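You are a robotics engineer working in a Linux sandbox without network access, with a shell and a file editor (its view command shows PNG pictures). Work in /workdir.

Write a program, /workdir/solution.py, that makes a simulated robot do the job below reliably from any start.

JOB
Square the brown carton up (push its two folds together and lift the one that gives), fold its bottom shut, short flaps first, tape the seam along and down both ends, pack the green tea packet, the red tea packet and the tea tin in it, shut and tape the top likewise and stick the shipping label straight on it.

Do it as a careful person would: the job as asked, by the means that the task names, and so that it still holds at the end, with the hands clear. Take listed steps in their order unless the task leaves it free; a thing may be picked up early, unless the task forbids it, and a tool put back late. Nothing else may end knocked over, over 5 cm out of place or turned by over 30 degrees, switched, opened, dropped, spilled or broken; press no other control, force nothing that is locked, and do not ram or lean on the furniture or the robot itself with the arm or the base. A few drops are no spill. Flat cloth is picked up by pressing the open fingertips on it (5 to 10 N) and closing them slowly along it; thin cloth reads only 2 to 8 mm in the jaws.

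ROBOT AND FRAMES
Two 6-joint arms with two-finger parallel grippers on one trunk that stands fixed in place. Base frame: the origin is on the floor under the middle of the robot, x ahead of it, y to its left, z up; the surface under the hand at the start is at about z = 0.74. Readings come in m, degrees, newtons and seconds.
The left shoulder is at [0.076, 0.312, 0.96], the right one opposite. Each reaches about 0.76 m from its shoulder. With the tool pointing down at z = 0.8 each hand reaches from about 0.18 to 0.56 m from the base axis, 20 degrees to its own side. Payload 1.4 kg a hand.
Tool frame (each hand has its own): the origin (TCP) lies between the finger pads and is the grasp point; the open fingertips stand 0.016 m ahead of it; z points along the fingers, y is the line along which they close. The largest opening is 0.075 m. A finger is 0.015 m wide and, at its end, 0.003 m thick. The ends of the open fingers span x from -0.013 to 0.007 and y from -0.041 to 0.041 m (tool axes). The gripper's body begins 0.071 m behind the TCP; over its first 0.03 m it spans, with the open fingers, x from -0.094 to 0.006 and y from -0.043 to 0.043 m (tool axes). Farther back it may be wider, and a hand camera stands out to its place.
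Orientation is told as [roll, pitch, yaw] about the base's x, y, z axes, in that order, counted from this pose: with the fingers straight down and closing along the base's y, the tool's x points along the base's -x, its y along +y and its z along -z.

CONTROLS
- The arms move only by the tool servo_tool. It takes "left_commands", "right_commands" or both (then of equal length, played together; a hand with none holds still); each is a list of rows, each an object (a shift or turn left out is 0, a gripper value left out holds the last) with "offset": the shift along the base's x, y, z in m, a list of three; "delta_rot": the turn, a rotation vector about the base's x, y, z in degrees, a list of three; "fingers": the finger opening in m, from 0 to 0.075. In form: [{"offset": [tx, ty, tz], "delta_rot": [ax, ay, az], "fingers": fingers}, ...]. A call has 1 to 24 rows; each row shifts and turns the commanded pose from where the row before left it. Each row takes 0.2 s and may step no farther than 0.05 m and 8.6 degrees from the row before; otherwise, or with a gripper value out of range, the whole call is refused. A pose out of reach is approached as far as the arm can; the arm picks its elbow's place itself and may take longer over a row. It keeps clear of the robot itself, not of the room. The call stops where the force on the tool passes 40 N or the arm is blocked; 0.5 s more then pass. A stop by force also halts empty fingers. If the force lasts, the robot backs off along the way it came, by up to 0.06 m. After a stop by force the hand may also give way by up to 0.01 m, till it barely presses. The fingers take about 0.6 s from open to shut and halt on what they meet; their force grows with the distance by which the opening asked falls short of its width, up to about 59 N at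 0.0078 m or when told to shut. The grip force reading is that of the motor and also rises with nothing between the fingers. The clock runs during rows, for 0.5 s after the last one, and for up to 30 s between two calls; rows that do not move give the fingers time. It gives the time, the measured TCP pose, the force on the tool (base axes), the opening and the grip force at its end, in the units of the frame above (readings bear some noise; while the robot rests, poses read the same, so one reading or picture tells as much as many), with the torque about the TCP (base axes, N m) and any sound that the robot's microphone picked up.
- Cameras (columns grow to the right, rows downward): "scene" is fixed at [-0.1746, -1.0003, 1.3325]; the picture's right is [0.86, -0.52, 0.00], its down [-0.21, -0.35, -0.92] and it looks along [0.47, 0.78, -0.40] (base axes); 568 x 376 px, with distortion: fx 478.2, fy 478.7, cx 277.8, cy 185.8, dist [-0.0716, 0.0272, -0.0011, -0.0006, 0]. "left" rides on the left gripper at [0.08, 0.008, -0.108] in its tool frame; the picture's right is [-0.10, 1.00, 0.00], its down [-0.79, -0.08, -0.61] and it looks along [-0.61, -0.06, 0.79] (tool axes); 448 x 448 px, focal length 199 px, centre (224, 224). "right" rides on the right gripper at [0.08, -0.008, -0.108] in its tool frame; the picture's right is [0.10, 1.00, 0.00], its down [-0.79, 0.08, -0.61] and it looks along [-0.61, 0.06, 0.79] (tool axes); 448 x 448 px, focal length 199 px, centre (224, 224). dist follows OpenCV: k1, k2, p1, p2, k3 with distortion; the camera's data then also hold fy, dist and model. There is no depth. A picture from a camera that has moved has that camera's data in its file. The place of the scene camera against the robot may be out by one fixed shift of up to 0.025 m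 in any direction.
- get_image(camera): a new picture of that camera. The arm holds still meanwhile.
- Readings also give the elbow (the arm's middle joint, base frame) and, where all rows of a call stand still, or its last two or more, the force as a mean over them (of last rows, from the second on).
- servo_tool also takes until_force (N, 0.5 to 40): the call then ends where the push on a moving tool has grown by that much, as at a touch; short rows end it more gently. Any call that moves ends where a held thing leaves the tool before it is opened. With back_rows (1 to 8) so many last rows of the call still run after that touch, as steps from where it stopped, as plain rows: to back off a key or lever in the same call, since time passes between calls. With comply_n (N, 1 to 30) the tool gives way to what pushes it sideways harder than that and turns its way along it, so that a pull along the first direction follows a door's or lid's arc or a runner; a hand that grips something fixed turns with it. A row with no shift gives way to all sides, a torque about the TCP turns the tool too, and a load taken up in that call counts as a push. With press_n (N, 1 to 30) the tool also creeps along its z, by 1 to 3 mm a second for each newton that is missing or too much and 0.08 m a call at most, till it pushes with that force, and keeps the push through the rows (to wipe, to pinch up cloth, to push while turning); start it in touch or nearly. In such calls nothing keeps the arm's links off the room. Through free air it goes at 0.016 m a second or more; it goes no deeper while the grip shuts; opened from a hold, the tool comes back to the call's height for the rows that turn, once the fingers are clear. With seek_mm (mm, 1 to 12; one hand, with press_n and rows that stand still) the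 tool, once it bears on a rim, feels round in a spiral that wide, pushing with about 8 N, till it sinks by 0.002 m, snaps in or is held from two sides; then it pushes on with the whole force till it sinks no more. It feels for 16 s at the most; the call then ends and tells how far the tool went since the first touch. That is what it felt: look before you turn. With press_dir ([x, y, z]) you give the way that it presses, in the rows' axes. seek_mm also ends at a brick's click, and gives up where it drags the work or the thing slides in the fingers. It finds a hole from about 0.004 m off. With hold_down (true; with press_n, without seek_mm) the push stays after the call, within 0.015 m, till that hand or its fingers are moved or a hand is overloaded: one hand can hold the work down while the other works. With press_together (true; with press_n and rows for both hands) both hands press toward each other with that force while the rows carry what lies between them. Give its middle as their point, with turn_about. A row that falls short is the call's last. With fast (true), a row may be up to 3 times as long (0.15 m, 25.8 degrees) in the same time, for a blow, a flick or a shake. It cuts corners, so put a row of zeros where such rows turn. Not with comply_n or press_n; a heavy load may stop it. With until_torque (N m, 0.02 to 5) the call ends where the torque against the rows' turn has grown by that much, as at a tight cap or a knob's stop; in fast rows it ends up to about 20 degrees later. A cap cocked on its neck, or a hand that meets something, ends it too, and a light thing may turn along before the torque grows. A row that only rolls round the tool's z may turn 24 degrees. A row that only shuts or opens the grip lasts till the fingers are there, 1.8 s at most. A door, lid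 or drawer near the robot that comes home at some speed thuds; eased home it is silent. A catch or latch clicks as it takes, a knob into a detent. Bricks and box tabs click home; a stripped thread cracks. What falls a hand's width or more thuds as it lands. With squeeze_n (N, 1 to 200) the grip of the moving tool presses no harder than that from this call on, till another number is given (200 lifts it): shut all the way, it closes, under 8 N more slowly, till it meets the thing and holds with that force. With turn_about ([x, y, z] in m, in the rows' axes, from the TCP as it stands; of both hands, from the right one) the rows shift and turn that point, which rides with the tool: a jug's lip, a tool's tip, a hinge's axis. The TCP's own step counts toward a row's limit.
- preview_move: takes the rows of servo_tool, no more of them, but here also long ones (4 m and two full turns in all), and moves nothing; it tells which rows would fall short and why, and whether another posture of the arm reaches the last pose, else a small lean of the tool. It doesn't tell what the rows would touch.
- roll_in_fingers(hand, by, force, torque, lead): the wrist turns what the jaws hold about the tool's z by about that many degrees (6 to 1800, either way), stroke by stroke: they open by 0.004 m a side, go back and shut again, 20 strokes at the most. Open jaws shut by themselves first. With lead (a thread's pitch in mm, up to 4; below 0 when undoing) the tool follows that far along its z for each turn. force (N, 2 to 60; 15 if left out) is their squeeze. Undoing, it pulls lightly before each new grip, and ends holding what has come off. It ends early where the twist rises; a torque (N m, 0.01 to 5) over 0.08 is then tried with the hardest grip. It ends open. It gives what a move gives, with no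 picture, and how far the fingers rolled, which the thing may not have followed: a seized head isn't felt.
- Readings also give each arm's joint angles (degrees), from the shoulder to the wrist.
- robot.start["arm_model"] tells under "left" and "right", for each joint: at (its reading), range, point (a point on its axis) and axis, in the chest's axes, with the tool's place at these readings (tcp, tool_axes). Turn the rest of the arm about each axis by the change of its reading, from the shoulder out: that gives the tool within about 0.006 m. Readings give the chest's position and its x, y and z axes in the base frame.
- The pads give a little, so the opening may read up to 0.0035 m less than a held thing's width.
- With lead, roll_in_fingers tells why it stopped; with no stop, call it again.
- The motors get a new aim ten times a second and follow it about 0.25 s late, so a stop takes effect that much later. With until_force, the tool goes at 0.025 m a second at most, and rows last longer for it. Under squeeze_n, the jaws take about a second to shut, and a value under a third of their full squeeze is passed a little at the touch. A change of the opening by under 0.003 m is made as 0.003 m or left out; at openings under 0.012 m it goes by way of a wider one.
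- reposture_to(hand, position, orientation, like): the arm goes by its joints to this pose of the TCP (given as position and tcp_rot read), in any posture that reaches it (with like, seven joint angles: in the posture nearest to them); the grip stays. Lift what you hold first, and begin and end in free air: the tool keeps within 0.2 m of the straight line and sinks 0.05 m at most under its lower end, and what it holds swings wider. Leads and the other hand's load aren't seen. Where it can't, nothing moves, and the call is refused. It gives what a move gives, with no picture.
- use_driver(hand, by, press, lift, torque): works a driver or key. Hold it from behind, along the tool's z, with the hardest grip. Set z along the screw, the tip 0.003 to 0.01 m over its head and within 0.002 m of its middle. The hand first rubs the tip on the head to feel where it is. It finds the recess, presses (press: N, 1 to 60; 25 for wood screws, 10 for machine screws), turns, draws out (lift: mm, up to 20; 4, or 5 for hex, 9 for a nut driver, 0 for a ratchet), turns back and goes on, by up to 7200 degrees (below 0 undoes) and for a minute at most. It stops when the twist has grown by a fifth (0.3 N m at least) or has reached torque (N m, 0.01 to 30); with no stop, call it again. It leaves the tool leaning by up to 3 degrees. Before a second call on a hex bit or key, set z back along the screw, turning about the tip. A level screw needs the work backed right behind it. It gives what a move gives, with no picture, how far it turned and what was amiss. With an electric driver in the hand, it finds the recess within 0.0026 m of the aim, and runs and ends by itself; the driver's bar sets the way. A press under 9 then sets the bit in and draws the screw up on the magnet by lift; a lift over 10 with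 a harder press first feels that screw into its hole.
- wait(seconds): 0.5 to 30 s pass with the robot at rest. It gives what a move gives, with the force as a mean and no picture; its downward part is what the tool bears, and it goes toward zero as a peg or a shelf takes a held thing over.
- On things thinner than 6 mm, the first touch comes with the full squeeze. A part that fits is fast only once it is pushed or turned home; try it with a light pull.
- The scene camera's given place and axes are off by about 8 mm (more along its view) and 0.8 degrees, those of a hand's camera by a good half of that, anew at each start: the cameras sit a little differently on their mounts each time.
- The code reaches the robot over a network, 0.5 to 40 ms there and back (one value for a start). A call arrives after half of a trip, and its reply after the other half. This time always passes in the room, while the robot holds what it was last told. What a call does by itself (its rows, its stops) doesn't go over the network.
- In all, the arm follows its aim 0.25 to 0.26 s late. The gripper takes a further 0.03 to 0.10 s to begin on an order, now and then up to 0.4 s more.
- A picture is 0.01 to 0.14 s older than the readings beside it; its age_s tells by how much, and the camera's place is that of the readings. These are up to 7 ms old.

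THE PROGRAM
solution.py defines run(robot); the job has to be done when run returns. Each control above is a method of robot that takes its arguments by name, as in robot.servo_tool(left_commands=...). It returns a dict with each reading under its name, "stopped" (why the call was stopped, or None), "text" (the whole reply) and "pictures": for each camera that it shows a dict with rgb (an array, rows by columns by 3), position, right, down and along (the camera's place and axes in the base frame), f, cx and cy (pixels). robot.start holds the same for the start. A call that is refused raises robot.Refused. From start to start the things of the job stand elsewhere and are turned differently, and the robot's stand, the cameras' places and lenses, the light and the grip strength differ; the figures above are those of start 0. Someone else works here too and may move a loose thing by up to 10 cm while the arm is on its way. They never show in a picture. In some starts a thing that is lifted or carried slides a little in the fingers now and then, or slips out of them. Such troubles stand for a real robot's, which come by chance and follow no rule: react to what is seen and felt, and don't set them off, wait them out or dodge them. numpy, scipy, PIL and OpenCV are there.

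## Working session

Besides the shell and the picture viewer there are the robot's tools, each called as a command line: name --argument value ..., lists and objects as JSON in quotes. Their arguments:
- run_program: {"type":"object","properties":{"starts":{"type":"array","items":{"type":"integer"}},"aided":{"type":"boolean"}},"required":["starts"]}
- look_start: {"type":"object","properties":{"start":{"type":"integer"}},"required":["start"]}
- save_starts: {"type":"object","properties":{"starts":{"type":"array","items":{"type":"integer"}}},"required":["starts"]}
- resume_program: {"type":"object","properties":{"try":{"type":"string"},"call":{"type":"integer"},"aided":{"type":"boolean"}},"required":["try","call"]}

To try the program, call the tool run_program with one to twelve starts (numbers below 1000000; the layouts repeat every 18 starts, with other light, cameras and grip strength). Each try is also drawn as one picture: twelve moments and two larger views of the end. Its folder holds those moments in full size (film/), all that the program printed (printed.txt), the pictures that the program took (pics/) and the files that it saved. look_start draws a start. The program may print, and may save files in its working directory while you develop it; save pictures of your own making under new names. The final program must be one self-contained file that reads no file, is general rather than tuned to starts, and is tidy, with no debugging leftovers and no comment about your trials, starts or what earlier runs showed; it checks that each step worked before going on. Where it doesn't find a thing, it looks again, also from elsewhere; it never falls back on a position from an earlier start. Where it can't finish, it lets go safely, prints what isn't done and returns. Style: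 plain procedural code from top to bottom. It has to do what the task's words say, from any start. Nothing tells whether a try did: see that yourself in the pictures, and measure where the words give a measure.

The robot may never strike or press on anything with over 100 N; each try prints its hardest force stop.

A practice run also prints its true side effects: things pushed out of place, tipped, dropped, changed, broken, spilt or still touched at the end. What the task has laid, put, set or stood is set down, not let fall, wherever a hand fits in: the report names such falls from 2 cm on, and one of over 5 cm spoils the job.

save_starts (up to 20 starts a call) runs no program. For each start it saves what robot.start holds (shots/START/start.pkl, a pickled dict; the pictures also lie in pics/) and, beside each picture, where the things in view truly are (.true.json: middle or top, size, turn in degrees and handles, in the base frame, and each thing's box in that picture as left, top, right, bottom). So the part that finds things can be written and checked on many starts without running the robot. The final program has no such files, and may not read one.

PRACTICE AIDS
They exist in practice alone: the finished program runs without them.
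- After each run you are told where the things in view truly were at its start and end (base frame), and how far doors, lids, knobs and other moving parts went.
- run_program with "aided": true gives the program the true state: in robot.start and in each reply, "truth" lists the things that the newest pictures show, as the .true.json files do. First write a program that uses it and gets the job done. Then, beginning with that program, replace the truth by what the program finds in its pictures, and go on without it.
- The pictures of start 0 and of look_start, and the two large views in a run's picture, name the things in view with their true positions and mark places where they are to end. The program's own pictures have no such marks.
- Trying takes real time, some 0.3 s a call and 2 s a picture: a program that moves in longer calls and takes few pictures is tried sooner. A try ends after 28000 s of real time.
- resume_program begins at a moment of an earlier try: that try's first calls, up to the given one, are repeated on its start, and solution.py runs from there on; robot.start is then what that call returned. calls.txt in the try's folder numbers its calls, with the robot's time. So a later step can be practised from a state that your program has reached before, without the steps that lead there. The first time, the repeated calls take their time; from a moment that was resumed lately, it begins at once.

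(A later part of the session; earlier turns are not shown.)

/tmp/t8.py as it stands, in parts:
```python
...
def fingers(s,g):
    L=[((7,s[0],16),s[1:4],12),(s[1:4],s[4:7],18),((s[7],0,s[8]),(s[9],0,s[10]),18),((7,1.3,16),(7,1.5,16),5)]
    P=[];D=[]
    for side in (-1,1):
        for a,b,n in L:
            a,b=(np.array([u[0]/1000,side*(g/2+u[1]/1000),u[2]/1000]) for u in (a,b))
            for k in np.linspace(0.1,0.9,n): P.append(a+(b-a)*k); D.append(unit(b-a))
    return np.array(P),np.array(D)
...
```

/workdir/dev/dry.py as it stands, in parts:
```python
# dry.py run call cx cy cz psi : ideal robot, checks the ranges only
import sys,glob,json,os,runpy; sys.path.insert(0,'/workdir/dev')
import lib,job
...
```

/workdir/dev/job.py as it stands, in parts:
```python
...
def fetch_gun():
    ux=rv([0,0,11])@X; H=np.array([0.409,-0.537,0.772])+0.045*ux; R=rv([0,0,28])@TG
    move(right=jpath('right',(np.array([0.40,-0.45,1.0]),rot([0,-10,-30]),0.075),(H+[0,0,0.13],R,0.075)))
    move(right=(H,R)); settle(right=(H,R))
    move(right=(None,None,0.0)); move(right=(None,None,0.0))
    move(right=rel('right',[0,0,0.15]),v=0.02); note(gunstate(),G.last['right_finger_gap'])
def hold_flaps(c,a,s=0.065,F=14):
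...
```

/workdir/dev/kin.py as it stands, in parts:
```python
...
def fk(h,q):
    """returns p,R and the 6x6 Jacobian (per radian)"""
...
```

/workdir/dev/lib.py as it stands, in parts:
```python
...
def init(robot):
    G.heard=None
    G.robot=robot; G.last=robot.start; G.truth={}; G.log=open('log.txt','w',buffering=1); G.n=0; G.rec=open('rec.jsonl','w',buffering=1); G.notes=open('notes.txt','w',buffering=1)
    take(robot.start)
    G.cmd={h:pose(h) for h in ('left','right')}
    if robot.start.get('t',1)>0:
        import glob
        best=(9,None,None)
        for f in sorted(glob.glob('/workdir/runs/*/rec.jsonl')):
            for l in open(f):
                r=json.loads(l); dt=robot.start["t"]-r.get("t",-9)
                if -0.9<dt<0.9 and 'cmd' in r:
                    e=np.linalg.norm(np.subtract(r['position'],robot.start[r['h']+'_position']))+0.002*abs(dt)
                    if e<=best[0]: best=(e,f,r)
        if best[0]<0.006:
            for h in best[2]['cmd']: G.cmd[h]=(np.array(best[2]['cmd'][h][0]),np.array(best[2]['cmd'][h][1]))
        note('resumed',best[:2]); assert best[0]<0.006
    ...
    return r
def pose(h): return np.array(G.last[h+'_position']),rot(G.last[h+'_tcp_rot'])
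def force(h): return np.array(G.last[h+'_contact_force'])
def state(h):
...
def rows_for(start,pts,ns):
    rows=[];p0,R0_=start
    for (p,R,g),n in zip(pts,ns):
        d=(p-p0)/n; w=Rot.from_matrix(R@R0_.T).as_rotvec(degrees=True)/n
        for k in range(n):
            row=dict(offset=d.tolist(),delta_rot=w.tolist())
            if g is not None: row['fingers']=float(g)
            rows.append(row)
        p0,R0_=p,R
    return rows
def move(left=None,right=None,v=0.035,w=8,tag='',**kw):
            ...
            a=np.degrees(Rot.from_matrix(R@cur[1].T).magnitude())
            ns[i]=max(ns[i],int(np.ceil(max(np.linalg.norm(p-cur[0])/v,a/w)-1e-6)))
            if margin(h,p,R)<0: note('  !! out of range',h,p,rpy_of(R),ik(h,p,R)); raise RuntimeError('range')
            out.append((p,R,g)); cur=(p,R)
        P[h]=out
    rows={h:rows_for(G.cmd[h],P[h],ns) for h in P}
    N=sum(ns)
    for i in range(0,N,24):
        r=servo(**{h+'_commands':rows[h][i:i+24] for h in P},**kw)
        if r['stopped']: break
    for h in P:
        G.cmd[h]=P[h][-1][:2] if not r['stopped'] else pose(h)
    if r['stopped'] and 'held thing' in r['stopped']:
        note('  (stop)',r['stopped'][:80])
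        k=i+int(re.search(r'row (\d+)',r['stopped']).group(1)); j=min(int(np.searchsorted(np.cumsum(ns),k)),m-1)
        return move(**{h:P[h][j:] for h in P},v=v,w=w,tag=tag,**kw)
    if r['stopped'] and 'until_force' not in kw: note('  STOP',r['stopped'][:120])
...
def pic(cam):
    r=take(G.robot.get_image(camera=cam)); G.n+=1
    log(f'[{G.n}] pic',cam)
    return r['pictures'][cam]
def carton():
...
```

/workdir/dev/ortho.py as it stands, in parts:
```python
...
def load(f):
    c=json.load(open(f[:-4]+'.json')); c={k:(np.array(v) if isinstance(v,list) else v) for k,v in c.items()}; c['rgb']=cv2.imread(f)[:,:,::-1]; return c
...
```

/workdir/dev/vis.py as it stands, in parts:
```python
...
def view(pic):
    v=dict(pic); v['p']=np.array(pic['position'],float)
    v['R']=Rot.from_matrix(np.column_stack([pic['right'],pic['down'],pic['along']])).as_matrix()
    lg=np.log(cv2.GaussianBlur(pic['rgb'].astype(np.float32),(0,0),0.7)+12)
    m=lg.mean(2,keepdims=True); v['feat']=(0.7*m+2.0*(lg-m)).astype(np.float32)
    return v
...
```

```bash
mkdir -p /workdir/src; cd /workdir/src; cat > 1_base.py <<'E'
"""Sets a flat carton up, tapes its bottom, packs the tea, tapes its top and labels it.

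Lengths are in m, angles in degrees, forces in N, places in the base frame. The things are
found by fitting their edges to the pictures, and the same fit calibrates the arms and the
cameras. The carton's own axes are `along` (its length, to the left), `across` (its width,
away from the robot) and up.
"""
from collections import namedtuple
from functools import lru_cache
from types import SimpleNamespace

import cv2
import numpy as np
from scipy.spatial.transform import Rotation

X, Y, Z = EYE = np.eye(3)
TABLE = 0.74
SIDES = {"left": 1, "right": -1}
OTHER = {"left": "right", "right": "left"}
OPEN = 0.075

S = SimpleNamespace()  # all that is known of the robot and the room

Solid = namedtuple("Solid", "centre axes half colour round", defaults=(None, False))
Aim = namedtuple("Aim", "point axes force opening", defaults=(0 * Z, None))


class Trouble(Exception):
    """A step did not work."""


# ---------------------------------------------------------------- geometry

def unit(vector):
    return vector / np.linalg.norm(vector, axis=-1, keepdims=True)


def turn(vector):
    """The matrices of rotation vectors."""
    vector = np.radians(vector)
    angle = np.linalg.norm(vector, axis=-1)[..., None, None] / np.pi
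    skew = np.cross(EYE, vector[..., None, :])
    return EYE + np.sinc(angle) * skew + np.sinc(angle / 2) ** 2 / 2 * skew @ skew


def turn_between(start, end):
    """The rotation vectors that take one set of axes to another."""
    return Rotation.from_matrix(end @ np.swapaxes(start, -1, -2)).as_rotvec(degrees=True)


def apply(axes, vector):
    return (axes @ np.asarray(vector)[..., None])[..., 0]


def swing(first, second, angle):
    """The direction that lies `angle` from `first`, toward `second`."""
    return np.cos(np.radians(angle)) * first + np.sin(np.radians(angle)) * second


def heading(vector):
    return np.degrees(np.arctan2(vector[..., 1], vector[..., 0]))


def wrap(angle, period=360):
    return (angle + period / 2) % period - period / 2


def pointing(tilt, toward, roll):
    """Tool axes whose fingers lean from straight down toward a heading."""
    return turn(np.multiply.outer(toward, Z)) @ turn(np.multiply.outer(180 - tilt, Y)) @ turn(np.multiply.outer(roll, Z))


def box(low, high, colour=None):
    low, high = np.array(low, float), np.array(high, float)
    return Solid((low + high) / 2, EYE, tuple((high - low) / 2), colour)


def corners(solids):
    signs = np.array([(x, y, z) for x in (-1, 1) for y in (-1, 1) for z in (-1, 1)])
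    return np.vstack([s.centre + (signs * s.half) @ s.axes.T for s in solids])


def clearance(balls, solids):
    """How far each ball (x, y, z, radius) is from the nearest solid."""
    least = np.full(balls.shape[:-1], 1.0)
    for s in solids:
        beyond = np.abs((balls[..., :3] - s.centre) @ s.axes) - s.half
        if s.round:
            beyond[..., 0] = np.linalg.norm(beyond[..., :2] + s.half[0], axis=-1) - s.half[0]
            beyond[..., 1] = -1
        least = np.minimum(least, np.linalg.norm(np.maximum(beyond, 0), axis=-1) + np.minimum(beyond.max(-1), 0))
    return least - balls[..., 3]


def ball_gap(first, second):
    apart = np.linalg.norm(first[..., :, None, :3] - second[..., None, :, :3], axis=-1)
    return (apart - first[..., :, None, 3] - second[..., None, :, 3]).min((-1, -2))


# ---------------------------------------------------------------- the arms

FEET = {"left": np.array([0.06, 0.3, 0.96]), "right": np.array([0.06, -0.3, 0.96])}
SHOULDER, UPPER_ARM, FOREARM, WRIST, HAND, CRANK, ELBOW_BEND = 0.02, 0.264, 0.2523, 0.074, 0.1663, 0.044, 13.77
LOWEST = np.array([-148, -88, 25, -88, 2, -118])
HIGHEST = np.array([173, 118, 175, 88, 178, 118])
STIFFNESS = np.array([300, 330, 200, 20, 13, 9])  # N m per radian
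FRICTION_LAG = np.array([0.05, 0.15, 0.15, 0.6, 0.7, 0.7])
FINGERTIP = np.array([-0.002, 0, 0.016])

# The calibration holds for each arm the errors of its joints (6), of its foot's place (3) and
# lean (2) and of its camera's place (3) and turn (3); then those of the scene camera (3 + 3).
SLOTS = {"left": slice(0, 17), "right": slice(17, 34), "scene": slice(34, 40)}
ARM_DOUBT = [1, 1.2, 1.2, 2.5, 2.5, 2.5] + [0.004] * 3 + [0.4] * 2 + [0.006] * 3 + [0.3] * 3
CALIBRATION_DOUBT = np.array(ARM_DOUBT * 2 + [0.012] * 3 + [0.6] * 3)
NOMINAL = np.zeros(17)


def arm(hand, joints, errors=None):
    """The shoulder, elbow, forearm end and wrist, the TCP and the tool axes at joint readings."""
    errors = S.calibration[SLOTS[hand]] if errors is None else errors
    yaw, lift, elbow, pitch, side, roll = np.moveaxis(joints + errors[:6], -1, 0)[..., None]
    lean = turn([errors[9], errors[10], 0])
    out, left, up = swing(X, Y, yaw) @ lean.T, swing(Y, -X, yaw) @ lean.T, lean[:, 2]
    pitch = lift + elbow + pitch
    points = [FEET[hand] + errors[6:9] + SHOULDER * out]
    for length, angle in ((UPPER_ARM, lift), (FOREARM, lift + elbow - ELBOW_BEND), (WRIST, pitch)):
        points.append(points[-1] + length * swing(up, out, angle))
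    x, y, z = swing(out, -up, pitch), swing(swing(up, out, pitch), left, side), swing(-left, swing(up, out, pitch), side)
    x, y = swing(x, y, roll), swing(y, -x, roll)
    return points, points[-1] + HAND * z + CRANK * x, np.stack([x, y, z], -1)


def solve(hand, tcp, axes, errors=None):
    """The joint readings for tool poses, and the degrees left to the nearest joint limit."""
    errors = S.calibration[SLOTS[hand]] if errors is None else errors
    lean = turn([errors[9], errors[10], 0])
    x, z = axes[..., 0] @ lean, axes[..., 2] @ lean
    wrist = (tcp - FEET[hand] - errors[6:9]) @ lean - HAND * z - CRANK * x
    yaw = heading(wrist)
    out, left = swing(X, Y, yaw[..., None]), swing(Y, -X, yaw[..., None])
    pitch = np.arctan2((z * out).sum(-1), z[..., 2]) % (2 * np.pi)
    reach = (wrist * out).sum(-1) - SHOULDER - WRIST * np.sin(pitch)
    rise = wrist[..., 2] - WRIST * np.cos(pitch)
    stretch = (reach ** 2 + rise ** 2 - UPPER_ARM ** 2 - FOREARM ** 2) / (2 * UPPER_ARM * FOREARM)
    bend = np.arccos(np.clip(stretch, -1, 1))
    lift = np.degrees(np.arctan2(reach, rise) - np.arctan2(FOREARM * np.sin(bend), UPPER_ARM + FOREARM * np.cos(bend)))
    elbow, pitch = np.degrees(bend) + ELBOW_BEND, np.degrees(pitch)
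    unrolled = swing(out, -Z, pitch[..., None])
    roll = np.degrees(np.arctan2((np.cross(unrolled, x) * z).sum(-1), (unrolled * x).sum(-1)))
    side = np.degrees(np.arccos(np.clip(-(z * left).sum(-1), -1, 1)))
    joints = np.stack([yaw, lift, elbow, pitch - lift - elbow, side, roll], -1) - errors[:6]
    spare = np.minimum(joints - LOWEST, HIGHEST - joints).min(-1) - 100 * np.maximum(stretch - 1, 0)
    return joints, spare


def tool_at(hand, joints):
    """The working point and axes: those of the fingertips, or of what the hand carries."""
    _, tcp, axes = arm(hand, joints)
    point, frame = S.tool[hand]
    return tcp + axes @ point, axes @ frame


def joints_for(hand, points, axes):
    point, frame = S.tool[hand]
    return solve(hand, points - axes @ frame.T @ point, axes @ frame.T)


def reading(hand):
    axes = Rotation.from_euler("xyz", S.reply[hand + "_tcp_rot"], degrees=True).as_matrix() * [-1, 1, -1]
    return np.array(S.reply[hand + "_position"]), axes


def read_joints(hand):
    return solve(hand, *reading(hand), NOMINAL)[0]


def where(hand):
    return tool_at(hand, read_joints(hand))


TIP_BALLS = 6  # the first balls of a hand are the ends of its fingers


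def hand_balls(opening):
    finger = [(-0.002, 0.002, 0.010, 0.006), (-0.006, 0.003, -0.003, 0.010), (-0.013, 0.005, -0.022, 0.014),
              (-0.004, 0.009, -0.052, 0.015), (-0.035, 0.009, -0.055, 0.015)]
    balls = [(x, side * (opening / 2 + y), z, radius) for x, y, z, radius in finger for side in (-1, 1)]
    balls += [(x, y, -0.087, 0.02) for x in (-0.075, -0.044, -0.013) for y in (-0.025, 0.025)]
    balls += [(-0.044, 0, z, 0.035) for z in (-0.12, -0.155, -0.19)]
    balls += [(x, 0, -0.115, radius) for x, radius in ((0.015, 0.012), (0.05, 0.012), (0.086, 0.019))]
    return np.array(balls)


def arm_balls(hand, joints, opening=None):
    """Balls that cover the hand, the arm and what the hand carries."""
    points, tcp, axes = arm(hand, joints)
    local = np.vstack([hand_balls(S.opening[hand] if opening is None else opening), S.load[hand]])
    centres = [tcp[..., None, :] + local[:, :3] @ np.swapaxes(axes, -1, -2)]
    radii = list(local[:, 3])
    for start, end, count, radius in zip(points, points[1:], (4, 5, 2), (0.045, 0.042, 0.04)):
        share = np.linspace(0, 1, count + 1)[1:, None]
        centres.append(start[..., None, :] + share * (end - start)[..., None, :])
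        radii += [radius] * count
    centres = np.concatenate(centres, -2)
    return np.concatenate([centres, np.broadcast_to(radii, centres.shape[:-1])[..., None]], -1)


E
cat > 2_things.py <<'E'
# ---------------------------------------------------------------- the things

# A thing's state begins with its place and its roll, pitch and yaw. The carton's goes on with
# the angle between its walls and with the angles of its flaps (0 is open, 90 is shut).
ROLL, YAW, WALLS = 3, 5, 6
BOTTOM, TOP = np.arange(7, 11), np.arange(11, 15)  # two long flaps, then two short ones
LENGTH, WIDTH, LONG_HINGE, SHORT_HINGE, FLAP, CARD = 0.21, 0.15, 0.0505, 0.047, 0.075, 0.0033
BOARD_TOP = TABLE + 0.008
ITEMS = ("green tea packet", "red tea packet", "tea tin")


def disc(x, y, low, high, radius, colour):
    return Solid(np.array([x, y, (low + high) / 2]), EYE, (radius, radius, (high - low) / 2), colour, True)


SHAPES = {
    "green tea packet": [box((-0.0475, -0.026, 0), (0.0475, 0.026, 0.04), "green")],
    "red tea packet": [box((-0.0475, -0.026, 0), (0.0475, 0.026, 0.04), "red")],
    "tea tin": [disc(0, 0, 0, 0.041, 0.025, "yellow")],
    "feeder": [box((-0.05, -0.06, 0), (0.05, 0.06, 0.074), "black")],
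    "label": [box((-0.057, -0.038, -0.0005), (0.057, 0.038, 0.0005), "white")],
    "tea board": [box((-0.165, -0.11, 0), (0.165, 0.11, 0.008), "card")],
    "gun board": [box((-0.165, -0.1, 0), (0.165, 0.1, 0.008), "card")],
    "tape gun": [box((-0.06, -0.0125, 0.011), (0.06, 0.0125, 0.047), "red"),
                 disc(0.118, 0.024, 0.005, 0.053, 0.052, "tape"),
                 disc(0.118, 0.024, 0.05, 0.055, 0.038, "red"),
                 disc(0.2355, -0.034, 0.005, 0.055, 0.011, None)],
}
ROBOT_BODY = [box((-0.07, -0.4, 0.76), (0.17, 0.4, 0.83)), box((-0.06, -0.03, 0.83), (0, 0.03, 1.5))]


def carton_plates(state):
    """Each wall followed by its bottom and top flap: front, back, left, right."""
    short, outward = swing(-X, Y, state[WALLS]), swing(Y, X, state[WALLS])
    walls = [(-WIDTH / 2 * short, X, -Y, LENGTH, LONG_HINGE), (WIDTH / 2 * short, X, Y, LENGTH, LONG_HINGE),
             (LENGTH / 2 * X, short, outward, WIDTH, SHORT_HINGE), (-LENGTH / 2 * X, short, -outward, WIDTH, SHORT_HINGE)]
    plates = []
    for (middle, along, out, length, hinge), bottom, top in zip(walls, state[BOTTOM], state[TOP]):
        middle = middle + CARD / 2 * out
        plates.append(Solid(middle, np.array([along, out, Z]).T, (length / 2, CARD / 2, hinge), "card"))
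        for up, angle in ((-Z, bottom), (Z, top)):
            reach = swing(up, -out, angle)
            plates.append(Solid(middle + hinge * up + FLAP / 2 * reach, np.array([along, swing(out, up, angle), reach]).T,
                                (length / 2 - 0.003, CARD / 2, FLAP / 2), "card"))
    return plates


def axes_of(state):
    return turn(state[YAW] * Z) @ turn(state[4] * Y) @ turn(state[ROLL] * X)


def solids_of(name, state=None):
    state = S.things[name] if state is None else state
    axes = axes_of(state)
    shape = carton_plates(state) if name == "carton" else SHAPES[name]
    return [s._replace(centre=state[:3] + axes @ s.centre, axes=axes @ s.axes) for s in shape]


def all_solids(without=()):
    return [s for name in S.things if name not in without for s in solids_of(name)]


@lru_cache(None)
def rim(half, is_round):
    """Points on the edges of a box or a disc, each with the edge's direction."""
    if is_round:
        angles = np.linspace(0, 360, int(half[0] * 700), endpoint=False)[:, None]
        return np.vstack([np.hstack([half[0] * swing(X, Y, angles) + up * half[2] * Z, swing(Y, -X, angles)]) for up in (-1, 1)])
    rows = []
    for axis in range(3):
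        count = int(half[axis] / 0.005)
        for first, second in ((-1, -1), (-1, 1), (1, -1), (1, 1)):
            rows += [np.r_[np.roll([(2 * k + 1) / count - 1, first, second], axis) * half, EYE[axis]] for k in range(count)]
    return np.array(rows)


def outline(solids):
    rims = [rim(s.half, s.round) for s in solids]
    return (np.vstack([s.centre + r[:, :3] @ s.axes.T for s, r in zip(solids, rims)]),
            np.vstack([r[:, 3:] @ s.axes.T for s, r in zip(solids, rims)]))


def hidden(eye, points, solids):
    """Which points lie behind or in one of the solids."""
    covered = np.zeros(len(points), bool)
    for s in solids:
        start, ray, half = (eye - s.centre) @ s.axes, (points - eye) @ s.axes + 1e-12, np.array(s.half) - 0.0004
        first, second = (-half - start) / ray, (half - start) / ray
        enter, leave = np.minimum(first, second), np.maximum(first, second)
        if s.round:
            square = (ray[:, :2] ** 2).sum(1)
            nearest = -ray[:, :2] @ start[:2] / square
            chord = np.sqrt(np.maximum(nearest ** 2 - (start[:2] @ start[:2] - half[0] ** 2) / square, 0))
            enter[:, 0], leave[:, 0] = nearest - chord, nearest + chord
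        covered |= enter.max(1) < np.minimum(leave.min(1), 1)
    return covered


E
cat > 3_vision.py <<'E'
# ---------------------------------------------------------------- pictures

def camera_pose(view, calibration):
    errors = calibration[SLOTS[view.camera]]
    if view.camera == "scene":
        return view.given[0] + errors[:3], turn(errors[3:]) @ view.given[1]
    _, tcp, axes = arm(view.camera, view.joints, errors)
    place, frame = S.mount[view.camera]
    return tcp + axes @ (place + errors[11:14]), axes @ turn(errors[14:]) @ frame


def place_camera(view):
    """Sets a picture's eye and axes from the calibration and the picture's own small error."""
    eye, axes = camera_pose(view, S.calibration)
    view.eye, view.axes = eye + view.error[:3], turn(view.error[3:]) @ axes


def camera_slopes(view):
    """How the camera's place and turn change with the calibration."""
    eye, axes = camera_pose(view, S.calibration)
    slopes = np.zeros((6, 40))
    for k in range(40)[SLOTS[view.camera]]:
        moved, turned = camera_pose(view, S.calibration + 1e-4 * np.eye(40)[k])
        slopes[:, k] = np.r_[moved - eye, turn_between(axes, turned)] / 1e-4
    return slopes


def project(view, points):
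    local = (points - view.eye) @ view.axes
    depth = np.maximum(local[..., 2], 0.01)
    x, y, lens = local[..., 0] / depth, local[..., 1] / depth, view.lens
    if lens.get("dist") is not None:
        k1, k2, p1, p2, k3 = lens["dist"]
        square = np.minimum(x * x + y * y, 2)
        scale = 1 + square * (k1 + square * (k2 + square * k3))
        x, y = (x * scale + 2 * p1 * x * y + p2 * (square + 2 * x * x), y * scale + p1 * (square + 2 * y * y) + 2 * p2 * x * y)
    return np.stack([lens["f"] * x + lens["cx"] - 0.5, lens.get("fy", lens["f"]) * y + lens["cy"] - 0.5], -1)


def pixel(image, places, *layer):
    x = np.clip(places[..., 0] + 0.5, 0, image.shape[1] - 1).astype(int)
    y = np.clip(places[..., 1] + 0.5, 0, image.shape[0] - 1).astype(int)
    return image[(y, x) + layer]


def mask_robot(view):
    """Marks the part of a picture that shows neither arm."""
    free = np.zeros(view.rgb.shape[:2], np.uint8)
    free[4:-4 if view.camera == "scene" else 280, 4:-4] = 1
    for hand, (joints, opening) in view.arms.items():
        if hand == view.camera:
            _, tcp, axes = arm(hand, joints)
            finger = np.array([(0.009, -0.002, 0.019), (0.009, 0.006, 0.019), (-0.011, -0.002, 0.019), (0.012, 0.026, -0.052),
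                               (0.012, 0.026, -0.07), (0.012, -0.002, -0.07), (-0.07, -0.002, -0.07)]) + opening / 2 * Y
            for side in (-1, 1):
                cv2.fillConvexPoly(free, cv2.convexHull(project(view, tcp + finger * [1, side, 1] @ axes.T).astype(np.int32)), 0)
            continue
        balls = arm_balls(hand, joints, opening)
        balls = np.vstack([balls[:len(hand_balls(0))], balls[-11:], [np.r_[FEET[hand] - k * Z, 0.05] for k in (-0.03, 0.02, 0.08)]])
        for ball, place in zip(balls, project(view, balls[:, :3])):
            depth = (ball[:3] - view.eye) @ view.axes[:, 2]
            if depth > 0.04:
                cv2.circle(free, (int(place[0]), int(place[1])), int(view.lens["f"] * (ball[3] + 0.006) / depth), 0, -1)
    view.free = free > 0


def make_view(camera, picture):
    shade = np.log(cv2.GaussianBlur(picture["rgb"].astype(np.float32), (0, 0), 0.7) + 12)
    grey = shade.mean(2, keepdims=True)
    axes = Rotation.from_matrix(np.array([picture[k] for k in ("right", "down", "along")]).T).as_matrix()
    view = SimpleNamespace(camera=camera, rgb=picture["rgb"], lens=picture, given=(np.array(picture["position"]), axes),
                           shade=0.7 * grey + 2 * (shade - grey), error=np.zeros(6), maps={},
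                           arms={hand: (read_joints(hand), S.reply[hand + "_finger_gap"]) for hand in SIDES})
    if camera != "scene":
        tcp, tool = reading(camera)
        place, frame = S.mount.setdefault(camera, (tool.T @ (view.given[0] - tcp), tool.T @ axes))
        view.joints = solve(camera, view.given[0] - axes @ frame.T @ place, axes @ frame.T, NOMINAL)[0]
    place_camera(view)
    mask_robot(view)
    return view


def snap(camera):
    return make_view(camera, S.robot.get_image(camera=camera)["pictures"][camera])


def ramp(value, low, high):
    return np.clip((value - low) / (high - low), 0, 1)


def colour_map(view, colour):
    """How well each pixel fits a colour, from 0 to 1."""
    if colour not in view.maps:
        hue, depth, light = cv2.split(cv2.cvtColor(cv2.blur(view.rgb.astype(np.float32) / 255, (3, 3)), cv2.COLOR_RGB2HSV))
        if colour == "black":
            fits = ramp(light, 0.45, 0.3) * ramp(depth, 0.6, 0.45)
        elif colour == "white":
            fits = ramp(light, 0.45, 0.65) * ramp(depth, 0.25, 0.15)
        else:
            middle, width, least = {"card": (32, 12, 0.3), "tape": (30, 12, 0.6), "yellow": (53, 10, 0.42),
                                    "red": (0, 14, 0.35), "green": (130, 35, 0.3)}[colour]
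            fits = ramp(np.abs(wrap(hue - middle)), width + 4, width - 4) * ramp(depth, least - 0.08, least + 0.08) * ramp(light, 0.1, 0.2)
        view.maps[colour] = fits
    return view.maps[colour]


def edge_map(view, blur):
    """How near each pixel is to an edge, from 0 to 1, for eight directions of the edge."""
    if blur not in view.maps:
        across, down = (cv2.Sobel(view.shade, cv2.CV_32F, k, 1 - k, scale=0.25) for k in (1, 0))
        rise = [np.linalg.norm(swing(down, -across, 22.5 * k), axis=2).astype(np.float32) for k in range(8)]
        reach = np.ones((int(blur) // 2 * 2 + 1,) * 2, np.uint8)
        view.maps[blur] = np.dstack([cv2.GaussianBlur(cv2.dilate(ramp(rise[k] - 2 * rise[k - 4], 0.03, 0.13), reach), (0, 0), blur / 2)
                                     for k in range(8)])
    return view.maps[blur]


def normals(view, points, directions):
    places = project(view, points)
    return places, unit((project(view, points + 0.001 * directions) - places)[..., ::-1] * [-1, 1] + 1e-9)


def edge_steps(view, places, normal, reach):
    """The picture's contrast along each normal, at every half pixel within reach."""
    steps = np.arange(-reach - 1, reach + 1.1, 0.5)
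    line = places[:, None] + steps[:, None] * normal[:, None]
    shade = sum(cv2.remap(view.shade, (line + k * normal[:, None, ::-1] * [1, -1]).astype(np.float32), None,
                          cv2.INTER_LINEAR, borderMode=cv2.BORDER_REPLICATE) for k in (-1.5, 0, 1.5)) / 3
    return steps[2:-2], np.linalg.norm(shade[:, 4:] - shade[:, :-4], axis=2)


def match_edges(view, points, directions, reach):
    """The pixels from each point to the picture's edge, their weights, and pixels per m moved."""
    places, normal = normals(view, points, directions)
    steps, contrast = edge_steps(view, places, normal, reach + 1)
    before, middle, after = contrast[:, :-2], contrast[:, 1:-1], contrast[:, 2:]
    merit = (middle >= before) * (middle > after) * np.minimum(middle, 0.25) * np.exp(-1.4 * (steps[1:-1] / reach) ** 2)
    best = np.arange(len(points)), merit.argmax(1)
    miss = steps[1:-1][best[1]] + np.clip((after - before)[best] / ((2 * middle - before - after)[best] + 1e-9), -1, 1) / 4
    weight = ramp(middle[best], 0.04, 0.12) * (merit[best] > 0) / (1 + (miss / (0.35 * reach)) ** 2)
    slopes = np.stack([((project(view, points + 1e-4 * axis) - places) * normal).sum(1) / 1e-4 for axis in EYE], 1)
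    return miss, weight, slopes


def in_sight(view, points, solids):
    sight = pixel(view.free, project(view, points))
    sight[sight] = ~hidden(view.eye, points[sight], solids + ROBOT_BODY)
    return sight


# ---------------------------------------------------------------- finding things

def features(view, solids, blockers, most=120):
    """The edge points that a picture should show, and points inside the solids by colour."""
    points, directions = outline(solids)
    shown = np.flatnonzero(~hidden(view.eye, points, solids + blockers))
    shown = shown[::len(shown) // most + 1]
    patches = {}
    for s in solids:
        if s.colour:
            inner = s.centre + (rim(s.half, s.round)[:, :3] * 0.75) @ s.axes.T
            patches[s.colour] = np.vstack([patches.get(s.colour, inner[:0]), inner[~hidden(view.eye, inner, blockers)]])
    return points[shown], directions[shown], {colour: p[::len(p) * 3 // most + 1] for colour, p in patches.items() if len(p)}


def evidence(view, feature, pivot, moves, blur):
    """How well a picture bears each move (shift and turn about a pivot) of the features out."""
    points, directions, patches = feature
    turns = np.swapaxes(turn(moves[:, 3:]), 1, 2).astype(np.float32)
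    shifts = (pivot + moves[:, None, :3]).astype(np.float32)
    places, normal = normals(view, (points - pivot) @ turns + shifts, directions @ turns)
    direction = np.round(heading(normal) / 22.5 - 4).astype(int) % 8
    score = ((pixel(edge_map(view, blur), places, direction) - 0.25) * pixel(view.free, places)).sum(1) / max(len(points), 40)
    for colour, inner in patches.items():
        places = project(view, (inner - pivot) @ turns + shifts)
        score += ((pixel(colour_map(view, colour), places) - 0.45) * pixel(view.free, places)).sum(1) / max(len(inner), 15) / len(patches)
    return score


def anneal(score, moves, fine):
    """The best move: tries the given ones, then ever closer round the best of them."""
    random = np.random.default_rng(0)
    for blur, scale, keep in ((8, 4, 24), (6, 2, 12), (4, 1, 6), (2, 0.5, 3), (2, 0, 1)):
        scores = np.concatenate([score(part, blur) for part in np.array_split(moves, len(moves) // 500 + 1)])
        best = moves[np.argsort(-scores)[:keep]]
        moves = np.vstack([best, np.repeat(best, 12 + 120 // keep, 0) + scale * fine * random.normal(size=(keep * (12 + 120 // keep), 6))])
    return best[0], scores.max()


def search(views, name, reach, twist):
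    """Looks for a thing on the table, within a reach and a turn of where it is thought to be."""
    state = S.things[name]
    blockers = all_solids([name]) + ROBOT_BODY if np.max(reach) < 0.05 else []
    shown = [(view, features(view, solids_of(name), blockers)) for view in views]
    moves = np.random.default_rng(0).uniform(-1, 1, (int(300 + 12000 * np.max(reach)), 6)) * np.r_[reach * np.ones(2), 0, 0, 0, twist]
    moves[0] = 0
    move, score = anneal(lambda moves, blur: sum(evidence(view, feature, state[:3], moves, blur) for view, feature in shown),
                         moves, np.array([0.0025, 0.0025, 0, 0, 0, min(twist / 4, 2)]))
    state[:6] += move
    return score


def align(view):
    """Turns and shifts a picture's camera till the known things fit."""
    view.error = np.zeros(6)
    place_camera(view)
    slopes = camera_slopes(view)
    spread = slopes @ np.linalg.inv(S.information) @ slopes.T + np.diag(PICTURE_DOUBT ** 2)
    shown = [features(view, solids_of(name), all_solids([name]), 70) for name in S.things]
    moves = np.random.default_rng(0).multivariate_normal(np.zeros(6), spread, 1500)
    view.error = -anneal(lambda moves, blur: sum(evidence(view, feature, view.eye, moves, blur) for feature in shown),
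                         moves, np.minimum(np.sqrt(np.diag(spread)) / 4, [0.0015] * 3 + [0.3] * 3))[0]
    place_camera(view)
    mask_robot(view)


PICTURE_DOUBT = np.array([0.0012] * 3 + [0.22] * 3)


def fit(views, doubts, reaches=(4, 3, 3, 2, 2), learn=False):
    """Fits things to the pictures' edges; `doubts` tells how far off each one's state may be.

    Gives for each thing the share of its edges that was found and how unsure its state stays.
    With `learn` the calibration keeps what the pictures tell about it."""
    free = [(name, k) for name, doubt in doubts.items() for k in np.flatnonzero(doubt)]
    first = 40 + len(free)
    size = first + 6 * len(views)
    calibration = S.calibration.copy()
    offset = np.r_[np.zeros(first), np.concatenate([view.error for view in views])]
    slopes = [camera_slopes(view) for view in views]
    for reach in reaches:
        doubt = [[doubts[name][k] for name, k in free]]
        for view in views:
            stray = np.sqrt(1 + np.mean((view.error / PICTURE_DOUBT) ** 2) / 2)
            doubt.append(PICTURE_DOUBT * (0.1 if view.camera == "scene" else stray))
        normal = np.diag(np.r_[np.zeros(40), np.concatenate(doubt) ** -2.0])
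        normal[:40, :40] = S.information
        pull = -normal @ offset
        solids, found = all_solids(), {}
        for view in views:
            place_camera(view)
        for name in doubts:
            points, directions = outline(solids_of(name))
            columns = [40 + i for i, (owner, _) in enumerate(free) if owner == name]
            motion = np.zeros((len(points), 3, len(columns)))
            for i, k in enumerate(np.flatnonzero(doubts[name])):
                nudged = S.things[name] + 1e-4 * np.eye(len(S.things[name]))[k]
                motion[:, :, i] = (outline(solids_of(name, nudged))[0] - points) / 1e-4
            weights = [np.zeros(5)]
            for i, view in enumerate(views):
                sight = in_sight(view, points, solids)
                if sight.any():
                    miss, weight, slope = match_edges(view, points[sight], directions[sight], reach)
                    camera = -np.hstack([slope, np.radians(np.cross(points[sight] - view.eye, slope))])
                    rows = np.hstack([camera @ slopes[i], np.einsum("ni,nik->nk", slope, motion[sight]), camera])
                    used = np.r_[0:40, columns, first + 6 * i:first + 6 * i + 6].astype(int)
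                    normal[np.ix_(used, used)] += rows.T @ (weight[:, None] * rows)
                    pull[used] += rows.T @ (weight * miss)
                    weights.append(weight)
            found[name] = np.concatenate(weights).mean()
        step = np.linalg.solve(normal, pull)
        offset += step
        S.calibration = calibration + offset[:40]
        for (name, k), change in zip(free, step[40:]):
            S.things[name][k] += change
        for view, error in zip(views, offset[first:].reshape(-1, 6)):
            view.error = error
    for view in views:
        place_camera(view)
    spread = np.linalg.inv(normal)
    unsure = {name: np.zeros(len(doubt)) for name, doubt in doubts.items()}
    for i, (name, k) in enumerate(free):
        unsure[name][k] = np.sqrt(spread[40 + i, 40 + i])
    if learn:
        S.information = np.linalg.inv(spread[:40, :40] + np.diag((0.02 * CALIBRATION_DOUBT) ** 2))
    else:
        S.calibration = calibration
    return found, unsure


def calibrate_mount(hand, views):
    """Finds how a hand's camera sits from the edges of its own fingers."""
    lines = np.array([[(7, 2.6, 16), (8.5, 6.4, -12.1)], [(8.5, 6.4, -12.1), (9.8, 22.5, -53.5)], [(-7.2, 0, 13.3), (-33.1, 0, -24.4)]]) / 1000
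    share = np.linspace(0.1, 0.9, 16)[:, None, None]
    finger = (lines[:, 0] + share * (lines[:, 1] - lines[:, 0])).reshape(-1, 3) + views[0].arms[hand][1] / 2 * Y
    points = np.vstack([finger, finger * [1, -1, 1]])
    directions = np.tile(unit(lines[:, 1] - lines[:, 0]), (32, 1)) * np.repeat([[1, 1, 1], [1, -1, 1]], 48, 0)
    slots = slice(SLOTS[hand].start + 11, SLOTS[hand].stop)
    errors, prior = np.zeros(6), np.diag(CALIBRATION_DOUBT[slots] ** -2)
    for reach in (40, 15, 4, 3, 2, 2):
        eye, axes = S.mount[hand][0] + errors[:3], turn(errors[3:]) @ S.mount[hand][1]
        views = [SimpleNamespace(shade=view.shade, lens=view.lens, eye=eye, axes=axes) for view in views]
        matches = [match_edges(view, points, directions, reach) for view in views]
        rows = -np.hstack([matches[0][2], np.radians(np.cross(points - eye, matches[0][2]))])
        if reach > 4:
            contrast = np.mean([np.minimum(edge_steps(view, *normals(view, points, directions), reach)[1], 0.4) for view in views], 0)
            shifts = np.random.default_rng(0).normal(size=(6000, 3)) * reach * 0.00016
            steps = np.clip(2 * (shifts @ rows[:, :3].T + reach) + 0.5, 0, 4 * reach).astype(int)
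            errors[:3] += shifts[cv2.blur(contrast, (9, 1))[np.arange(len(points)), steps].mean(1).argmax()]
        else:
            normal = prior + np.mean([rows.T @ (weight[:, None] * rows) for _, weight, _ in matches], 0)
            errors += np.linalg.solve(normal, np.mean([rows.T @ (weight * miss) for miss, weight, _ in matches], 0) - prior @ errors)
    S.calibration[slots] = errors
    S.information[slots, slots] = np.linalg.inv(np.linalg.inv(normal) + np.diag([0.0006 ** 2] * 3 + [0.2 ** 2] * 3))


E
cat > 4_motion.py <<'E'
# ---------------------------------------------------------------- moving

def play(paths, openings=None, **options):
    """Sends the arms along rows of joint angles. Gives why they were stopped, or None."""
    poses = {}
    for hand, path in paths.items():
        rows = []
        for joints in path:
            S.trend[hand] = np.clip(S.trend[hand] + (joints - S.joints[hand]) / 0.8, -1, 1)
            S.joints[hand] = joints
            rows.append(joints + FRICTION_LAG * S.trend[hand])
        poses[hand] = np.vstack([S.sent[hand], rows])
    parts = 1
    for hand, path in poses.items():
        _, tcp, axes = arm(hand, path, NOMINAL)
        length = np.maximum(np.linalg.norm(np.diff(tcp, axis=0), axis=1) / 0.045, np.linalg.norm(turn_between(axes[:-1], axes[1:]), axis=1) / 8)
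        parts = np.maximum(parts, np.ceil(length).astype(int))
    times = np.r_[0, np.concatenate([k + np.linspace(0, 1, count + 1)[1:] for k, count in enumerate(parts)])]
    done = 0
    while done < len(times) - 1:
        chunk, commands = times[done + 1:done + 25], {}
        for hand, path in poses.items():
            rows = np.vstack([S.sent[hand], np.array([np.interp(chunk, np.arange(len(path)), column) for column in path.T]).T])
            _, tcp, axes = arm(hand, rows, NOMINAL)
            commands[hand + "_commands"] = [{"offset": shift.tolist(), "delta_rot": twist.tolist()}
                                            for shift, twist in zip(np.diff(tcp, axis=0), turn_between(axes[:-1], axes[1:]))]
            for row, time in zip(commands[hand + "_commands"], chunk):
                opening = openings[hand][int(np.ceil(time)) - 1] if openings and hand in openings else None
                if opening is not None:
                    row["fingers"] = S.opening[hand] = float(opening)
            S.sent[hand] = rows[-1]
        S.reply = S.robot.servo_tool(**commands, **options)
        S.heard += str(S.reply.get("heard") or "")
        done += len(chunk)
        if S.reply["stopped"]:
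            for hand in paths:
                resume_from_reading(hand)
            return S.reply["stopped"]
    return None


def resume_from_reading(hand):
    S.sent[hand] = S.joints[hand] = read_joints(hand)
    S.bias[hand], S.trend[hand], S.aim[hand] = np.zeros(6), np.zeros(6), Aim(*where(hand))


def loaded(hand, joints, forces):
    """The joint angles to ask for so that the working point bears with these forces."""
    points = tool_at(hand, joints[:, None] + 0.01 * np.eye(7, 6))[0]
    torques = np.einsum("njk,nk->nj", (points[:, :6] - points[:, 6:]) / np.radians(0.01), forces)
    return joints + np.degrees(torques / STIFFNESS)


def move(paths, step=0.025, **options):
    """Leads the working points in straight lines through their aims, the hands in step."""
    legs = {hand: [S.aim[hand]] + list(path) for hand, path in paths.items()}
    counts = 1
    for leg in legs.values():
        counts = np.maximum(counts, [int(max(np.linalg.norm(b.point - a.point) / step, np.linalg.norm(b.force - a.force) / 3,
                                             np.linalg.norm(turn_between(a.axes, b.axes)) / min(7, 400 * step)) + 0.99)
                                     for a, b in zip(leg, leg[1:])])
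    rows, openings = {}, {}
    for hand, leg in legs.items():
        points, axes, forces, openings[hand] = [], [], [], []
        for a, b, count in zip(leg, leg[1:], counts):
            share = np.linspace(0, 1, count + 1)[1:, None]
            points.append(a.point + share * (b.point - a.point))
            axes.append(turn(share * turn_between(a.axes, b.axes)) @ a.axes)
            forces.append(a.force + share * (b.force - a.force))
            openings[hand] += [b.opening] * count
        joints, spare = joints_for(hand, np.vstack(points), np.vstack(axes))
        if spare.min() < -2:
            raise Trouble(f"the {hand} hand cannot reach")
        rows[hand] = np.clip(loaded(hand, joints, np.vstack(forces)) + S.bias[hand], LOWEST - 5 * np.eye(6)[2], HIGHEST)
    S.aim.update({hand: leg[-1]._replace(opening=None) for hand, leg in legs.items()})
    stopped = play(rows, openings, **options)
    if stopped and "until_force" not in options:
        raise Trouble(f"the arm was stopped: {stopped}")
    return stopped


def shifted(hand, shift, force=0 * Z, opening=None):
    return Aim(S.aim[hand].point + shift, S.aim[hand].axes, force, opening)


def trim(hands, gain=0.8, bearing=None):
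    """Corrects for how far the hands are off their aims, but not in a direction where they bear."""
    for hand in hands:
        point, axes = S.aim[hand][:2]
        if bearing is not None:
            point = point + bearing * ((where(hand)[0] - point) @ bearing)
        S.bias[hand] = np.clip(S.bias[hand] + gain * (joints_for(hand, point, axes)[0] - read_joints(hand)), -6, 6)


def settle(*hands):
    """Brings hands that are in free air onto their aims."""
    for _ in range(3):
        if all(np.linalg.norm(where(hand)[0] - S.aim[hand].point) < 0.0015 for hand in hands):
            break
        trim(hands)
        move({hand: [S.aim[hand]] for hand in hands})


def grip(hand, opening, **options):
    """Opens or shuts the fingers and gives the gap that they reach."""
    play({hand: [S.joints[hand]] * 4}, {hand: [opening] * 4}, **options)
    return S.reply[hand + "_finger_gap"]


def wait(seconds):
    S.reply = S.robot.wait(seconds=seconds)


def room(without=()):
    """What the arms keep clear of: the table, what stands behind the work, and the things."""
    lean = turn(20 * Y)
    back = Solid(np.array([S.far, 0, TABLE]) + 0.5 * lean[:, 0], lean, (0.5, 2, 2))
    return [box((0, -2, 0), (2, 2, TABLE)), back] + S.unknown + ROBOT_BODY[1:] + all_solids(list(without) + list(S.carried.values()))


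def freedom(hand, joints, solids, opening=None):
    """How far an arm at these joint angles is from the solids and from the other arm."""
    balls = arm_balls(hand, joints, opening)
    plinth = clearance(balls[..., :-11, :], ROBOT_BODY[:1]).min(-1)
    return np.minimum(np.minimum(clearance(balls, solids).min(-1), plinth), ball_gap(balls, arm_balls(OTHER[hand], read_joints(OTHER[hand]))))


def route(hand, goal, opening):
    """A short smooth way in joint angles that keeps clear of everything, or None."""
    start, solids, random = read_joints(hand), room(), np.random.default_rng(0)
    opening = max(opening or 0, S.opening[hand])
    share = np.linspace(0, 1, 33)[:, None]
    blend = np.hstack([(1 - share) ** 3, 3 * share * (1 - share) ** 2, 3 * share ** 2 * (1 - share), share ** 3])
    ends = freedom(hand, np.array([start, goal]), solids, opening) - 0.004
    needed = np.minimum(0.03, np.minimum(ends[0] + 0.2 * share[:, 0] ** 1.5, ends[1] + 0.2 * (1 - share[:, 0]) ** 1.5))
    controls = np.linspace(start, goal, 4)[None]
    for attempt in range(30):
        ways = blend @ controls
        lack = np.maximum(needed - freedom(hand, ways, solids, opening), 0).sum(1)
        lack += np.maximum(np.maximum(LOWEST - ways, ways - HIGHEST).max((1, 2)) - 2, 0) / 100
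        best = np.argmin(lack * 1e4 + np.linalg.norm(np.diff(ways, axis=1), axis=2).sum(1))
        if lack[best] == 0:
            return ways[best]
        controls = controls[best] + random.normal(size=(24, 4, 6)) * [[0], [1], [1], [0]] * random.uniform(0, 25, (24, 1, 1))
        controls[0] = np.linalg.lstsq(blend, ways[best], rcond=None)[0]
    return None


def travel(aims, speed=7):
    """Takes the hands through free air to their aims, one after the other."""
    waiting = dict(aims)
    for hand in list(aims) * 3:
        if hand not in waiting:
            continue
        goal, spare = joints_for(hand, *aims[hand][:2])
        if spare < -2:
            raise Trouble(f"the {hand} hand cannot reach")
        way = route(hand, goal, aims[hand].opening)
        if way is None:
            park(OTHER[hand])
            if OTHER[hand] in aims:
                waiting[OTHER[hand]] = aims[OTHER[hand]]
            continue
        follow(hand, way, aims[hand].opening, speed)
        del waiting[hand]
    if waiting:
        raise Trouble("no free way for the arm")


def follow(hand, way, opening=None, speed=7):
    length = np.r_[0, np.cumsum(np.abs(np.diff(way, axis=0)).max(1) + 1e-6)]
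    marks = length[-1] * (1 - np.cos(np.linspace(0, np.pi, int(1.3 * length[-1] / speed) + 3)[1:])) / 2
    rows = np.array([np.interp(marks, length, column) for column in way.T]).T
    S.bias[hand], S.aim[hand] = np.zeros(6), Aim(*tool_at(hand, way[-1]))
    stopped = play({hand: rows}, {hand: [opening] * len(rows)})
    if stopped:
        raise Trouble(f"the arm was stopped: {stopped}")


def park(hand):
    """Draws an arm back to its own side."""
    way = route(hand, np.array([SIDES[hand] * 15, -25, 105, 60, 90, 0]), None)
    if way is None:
        raise Trouble("no free way for the arm")
    follow(hand, way)


def viewpoint(hand, target, distance, near=None):
    """Joint angles near the given ones from which a hand's camera sees the target from above."""
    random, near = np.random.default_rng(0), read_joints(hand) if near is None else near
    tilt, toward, roll, stretch = random.uniform([0, -180, -180, 0.75], [65, 180, 180, 1.25], (12000, 4)).T
    axes = pointing(tilt, toward, roll) @ turn(7 * Y)
    joints, spare = solve(hand, target - axes @ (S.mount[hand][0] + (distance * stretch)[:, None] * unit(Z - 0.12 * X)), axes)
    cost = (((joints - near) / [30, 40, 40, 40, 40, 50]) ** 2).sum(1) + (tilt / 40) ** 4 + ((stretch - 1) / 0.15) ** 2 + 1000 * (spare < 5)
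    best = np.argsort(cost)[:150]
    cost = cost[best] + 1000 * np.maximum(0.04 - freedom(hand, joints[best], room()), 0)
    return joints[best[cost.argmin()]]


def glance(hand, target, distance, near=None):
    """Takes a hand's camera to where it sees the target, and a picture."""
    travel({hand: Aim(*tool_at(hand, viewpoint(hand, target, distance, near)))})
    wait(0.5)
    return snap(hand)


E
cat > 5_survey.py <<'E'
# ---------------------------------------------------------------- the first look round

def begin(robot):
    S.robot, S.reply, S.heard = robot, robot.start, ""
    S.calibration, S.information, S.mount = np.zeros(40), np.diag(CALIBRATION_DOUBT ** -2), {}
    S.things, S.carried = {}, {}
    S.far, S.unknown = 0.56, [box((0.17, -2, 0), (2, 2, TABLE + 0.13))]
    S.tool = {hand: (FINGERTIP, EYE) for hand in SIDES}
    S.load = {hand: np.zeros((0, 4)) for hand in SIDES}
    S.opening = {hand: OPEN for hand in SIDES}
    S.sent, S.joints, S.bias, S.trend, S.aim = {}, {}, {}, {}, {}
    for hand in SIDES:
        resume_from_reading(hand)


# For each hand: the y of the spot to look at, and the joint angles to look from.
TOUR = {"right": [(-0.55, (-35, -15, 95, 65, 90, 0)), (-0.5, (5, 0, 90, 70, 60, 60)), (-0.3, (-20, -10, 100, 60, 110, -50)),
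                  (-0.2, (30, 10, 80, 70, 70, 90)), (-0.1, (15, -15, 100, 55, 100, 0)), (-0.1, (40, 15, 85, 65, 80, -80))],
        "left": [(0.1, (0, -10, 95, 65, 70, 0)), (0.0, (-35, 10, 85, 65, 100, 80)), (0.0, (-15, 15, 80, 70, 70, -70)),
                 (-0.15, (-60, 0, 95, 55, 115, -20)), (-0.2, (-45, 25, 70, 60, 90, 40))]}


def tour():
    views = [make_view(hand, S.robot.start["pictures"][hand]) for hand in SIDES]
    for hand, stops in TOUR.items():
        park(OTHER[hand])
        for y, near in stops:
            views.append(glance(hand, np.array([0.44, y, TABLE]), 0.42, np.array(near)))
            if len(views) == 3:
                views.append(snap("scene"))
    park("left")
    return views + [snap("scene")]


E
cat > /workdir/dev/build.sh <<'E'
#!/bin/sh
cat /workdir/src/[0-9]*.py > /workdir/dev/main.py
E
chmod +x /workdir/dev/build.sh; /workdir/dev/build.sh
cat > /workdir/dev/fake.py <<'E'
"""ideal robot for dry runs"""
import sys,pickle,numpy as np; sys.path.insert(0,'/workdir/dev')
import main as M
from main import *
np.set_printoptions(precision=3,suppress=True,linewidth=200)
class Fake:
    class Refused(Exception): pass
    def __init__(s,st):
        s.start=pickle.load(open(f'/workdir/shots/{st}/start.pkl','rb')); s.t=0; s.n=0; s.g={h:0.075 for h in SIDES}; s.P={}
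        for h in SIDES: s.P[h]=[np.array(s.start[h+'_position']),Rotation.from_euler('xyz',s.start[h+'_tcp_rot'],degrees=True).as_matrix()*[-1,1,-1]]
    def rep(s):
        s.n+=1; r=dict(t=s.t,stopped=None,text='',heard='rip snap')
        for h,(p,R) in s.P.items():
            r.update({h+'_position':p.tolist(),h+'_tcp_rot':Rotation.from_matrix(R*[-1,1,-1]).as_euler('xyz',degrees=True).tolist(),h+'_contact_force':[0,0,0],h+'_finger_gap':s.g[h]})
        return r
    def servo_tool(s,**k):
        for h in s.P:
            rows=k.get(h+'_commands',[]); assert len(rows)<=24
            for row in rows:
                assert np.linalg.norm(row['offset'])<=0.05 and np.linalg.norm(row['delta_rot'])<=8.6,row
                s.P[h]=[s.P[h][0]+row['offset'],turn(row['delta_rot'])@s.P[h][1]]; s.g[h]=row.get('fingers',s.g[h])
        s.t+=0.5+0.2*max(len(k.get(h+'_commands',[])) for h in s.P); return s.rep()
    def wait(s,seconds): s.t+=seconds; return s.rep()
    def get_image(s,camera):
        p=dict(s.start['pictures'][camera])
        if camera!='scene':
            t,R=s.P[camera]; a,b=S.mount[camera]; p['position']=t+R@a; p['right'],p['down'],p['along']=(R@b).T
        return dict(pictures={camera:p})
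E
cat > /tmp/t14.py <<'E'
import sys,time; sys.path.insert(0,'/workdir/dev')
from fake import *
import kin
r=Fake(0); begin(r); q=np.array([20,10,80,50,70,30.])
print(np.abs(arm('left',q)[1]-kin.fk('left',q)[0]).max(),np.abs(arm('left',q)[2]-kin.fk('left',q)[1]).max()); e=np.random.normal(size=17)*ARM_DOUBT; print(solve('left',*arm('left',q,e)[1:],e))
for st in range(18):
    r=Fake(st); t=time.time(); begin(r); V=tour(); print(st,r.n,round(r.t),round(time.time()-t,1))
    if st==0:
        for v in V: print(v.camera,getattr(v,'joints',None),v.eye)
E
python3 /tmp/t14.py
```

```text
0.0 1.1102230246251565e-16
(array([20., 10., 80., 50., 70., 30.]), np.float64(38.000000000000064))Traceback (most recent call last):
  File "/tmp/t14.py", line 7, in <module>
    r=Fake(st); t=time.time(); begin(r); V=tour(); print(st,r.n,round(r.t),round(time.time()-t,1))
                                           ~~~~^^
  File "/workdir/dev/main.py", line 845, in tour
    views.append(glance(hand, np.array([0.44, y, TABLE]), 0.42, np.array(near)))
                 ~~~~~~^^^^^^^^^^^^^^^^^^^^^^^^^^^^^^^^^^^^^^^^^^^^^^^^^^^^^^^^
  File "/workdir/dev/main.py", line 813, in glance
    travel({hand: Aim(*tool_at(hand, viewpoint(hand, target, distance, near)))})
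                                     ~~~~~~~~~^^^^^^^^^^^^^^^^^^^^^^^^^^^^^^
  File "/workdir/dev/main.py", line 804, in viewpoint
    joints, spare = solve(hand, target - axes @ (S.mount[hand][0] + (distance * stretch)[:, None] * unit(Z - 0.12 * X)), axes)
                                         ~~~~~^~~~~~~~~~~~~~~~~~~~~~~~~~~~~~~~~~~~~~~~~~~~~~~~~~~~~~~~~~~~~~~~~~~~~~~~~
ValueError: matmul: Input operand 1 has a mismatch in its core dimension 0, with gufunc signature (n?,k),(k,m?)->(n?,m?) (size 12000 is different from 3)
```

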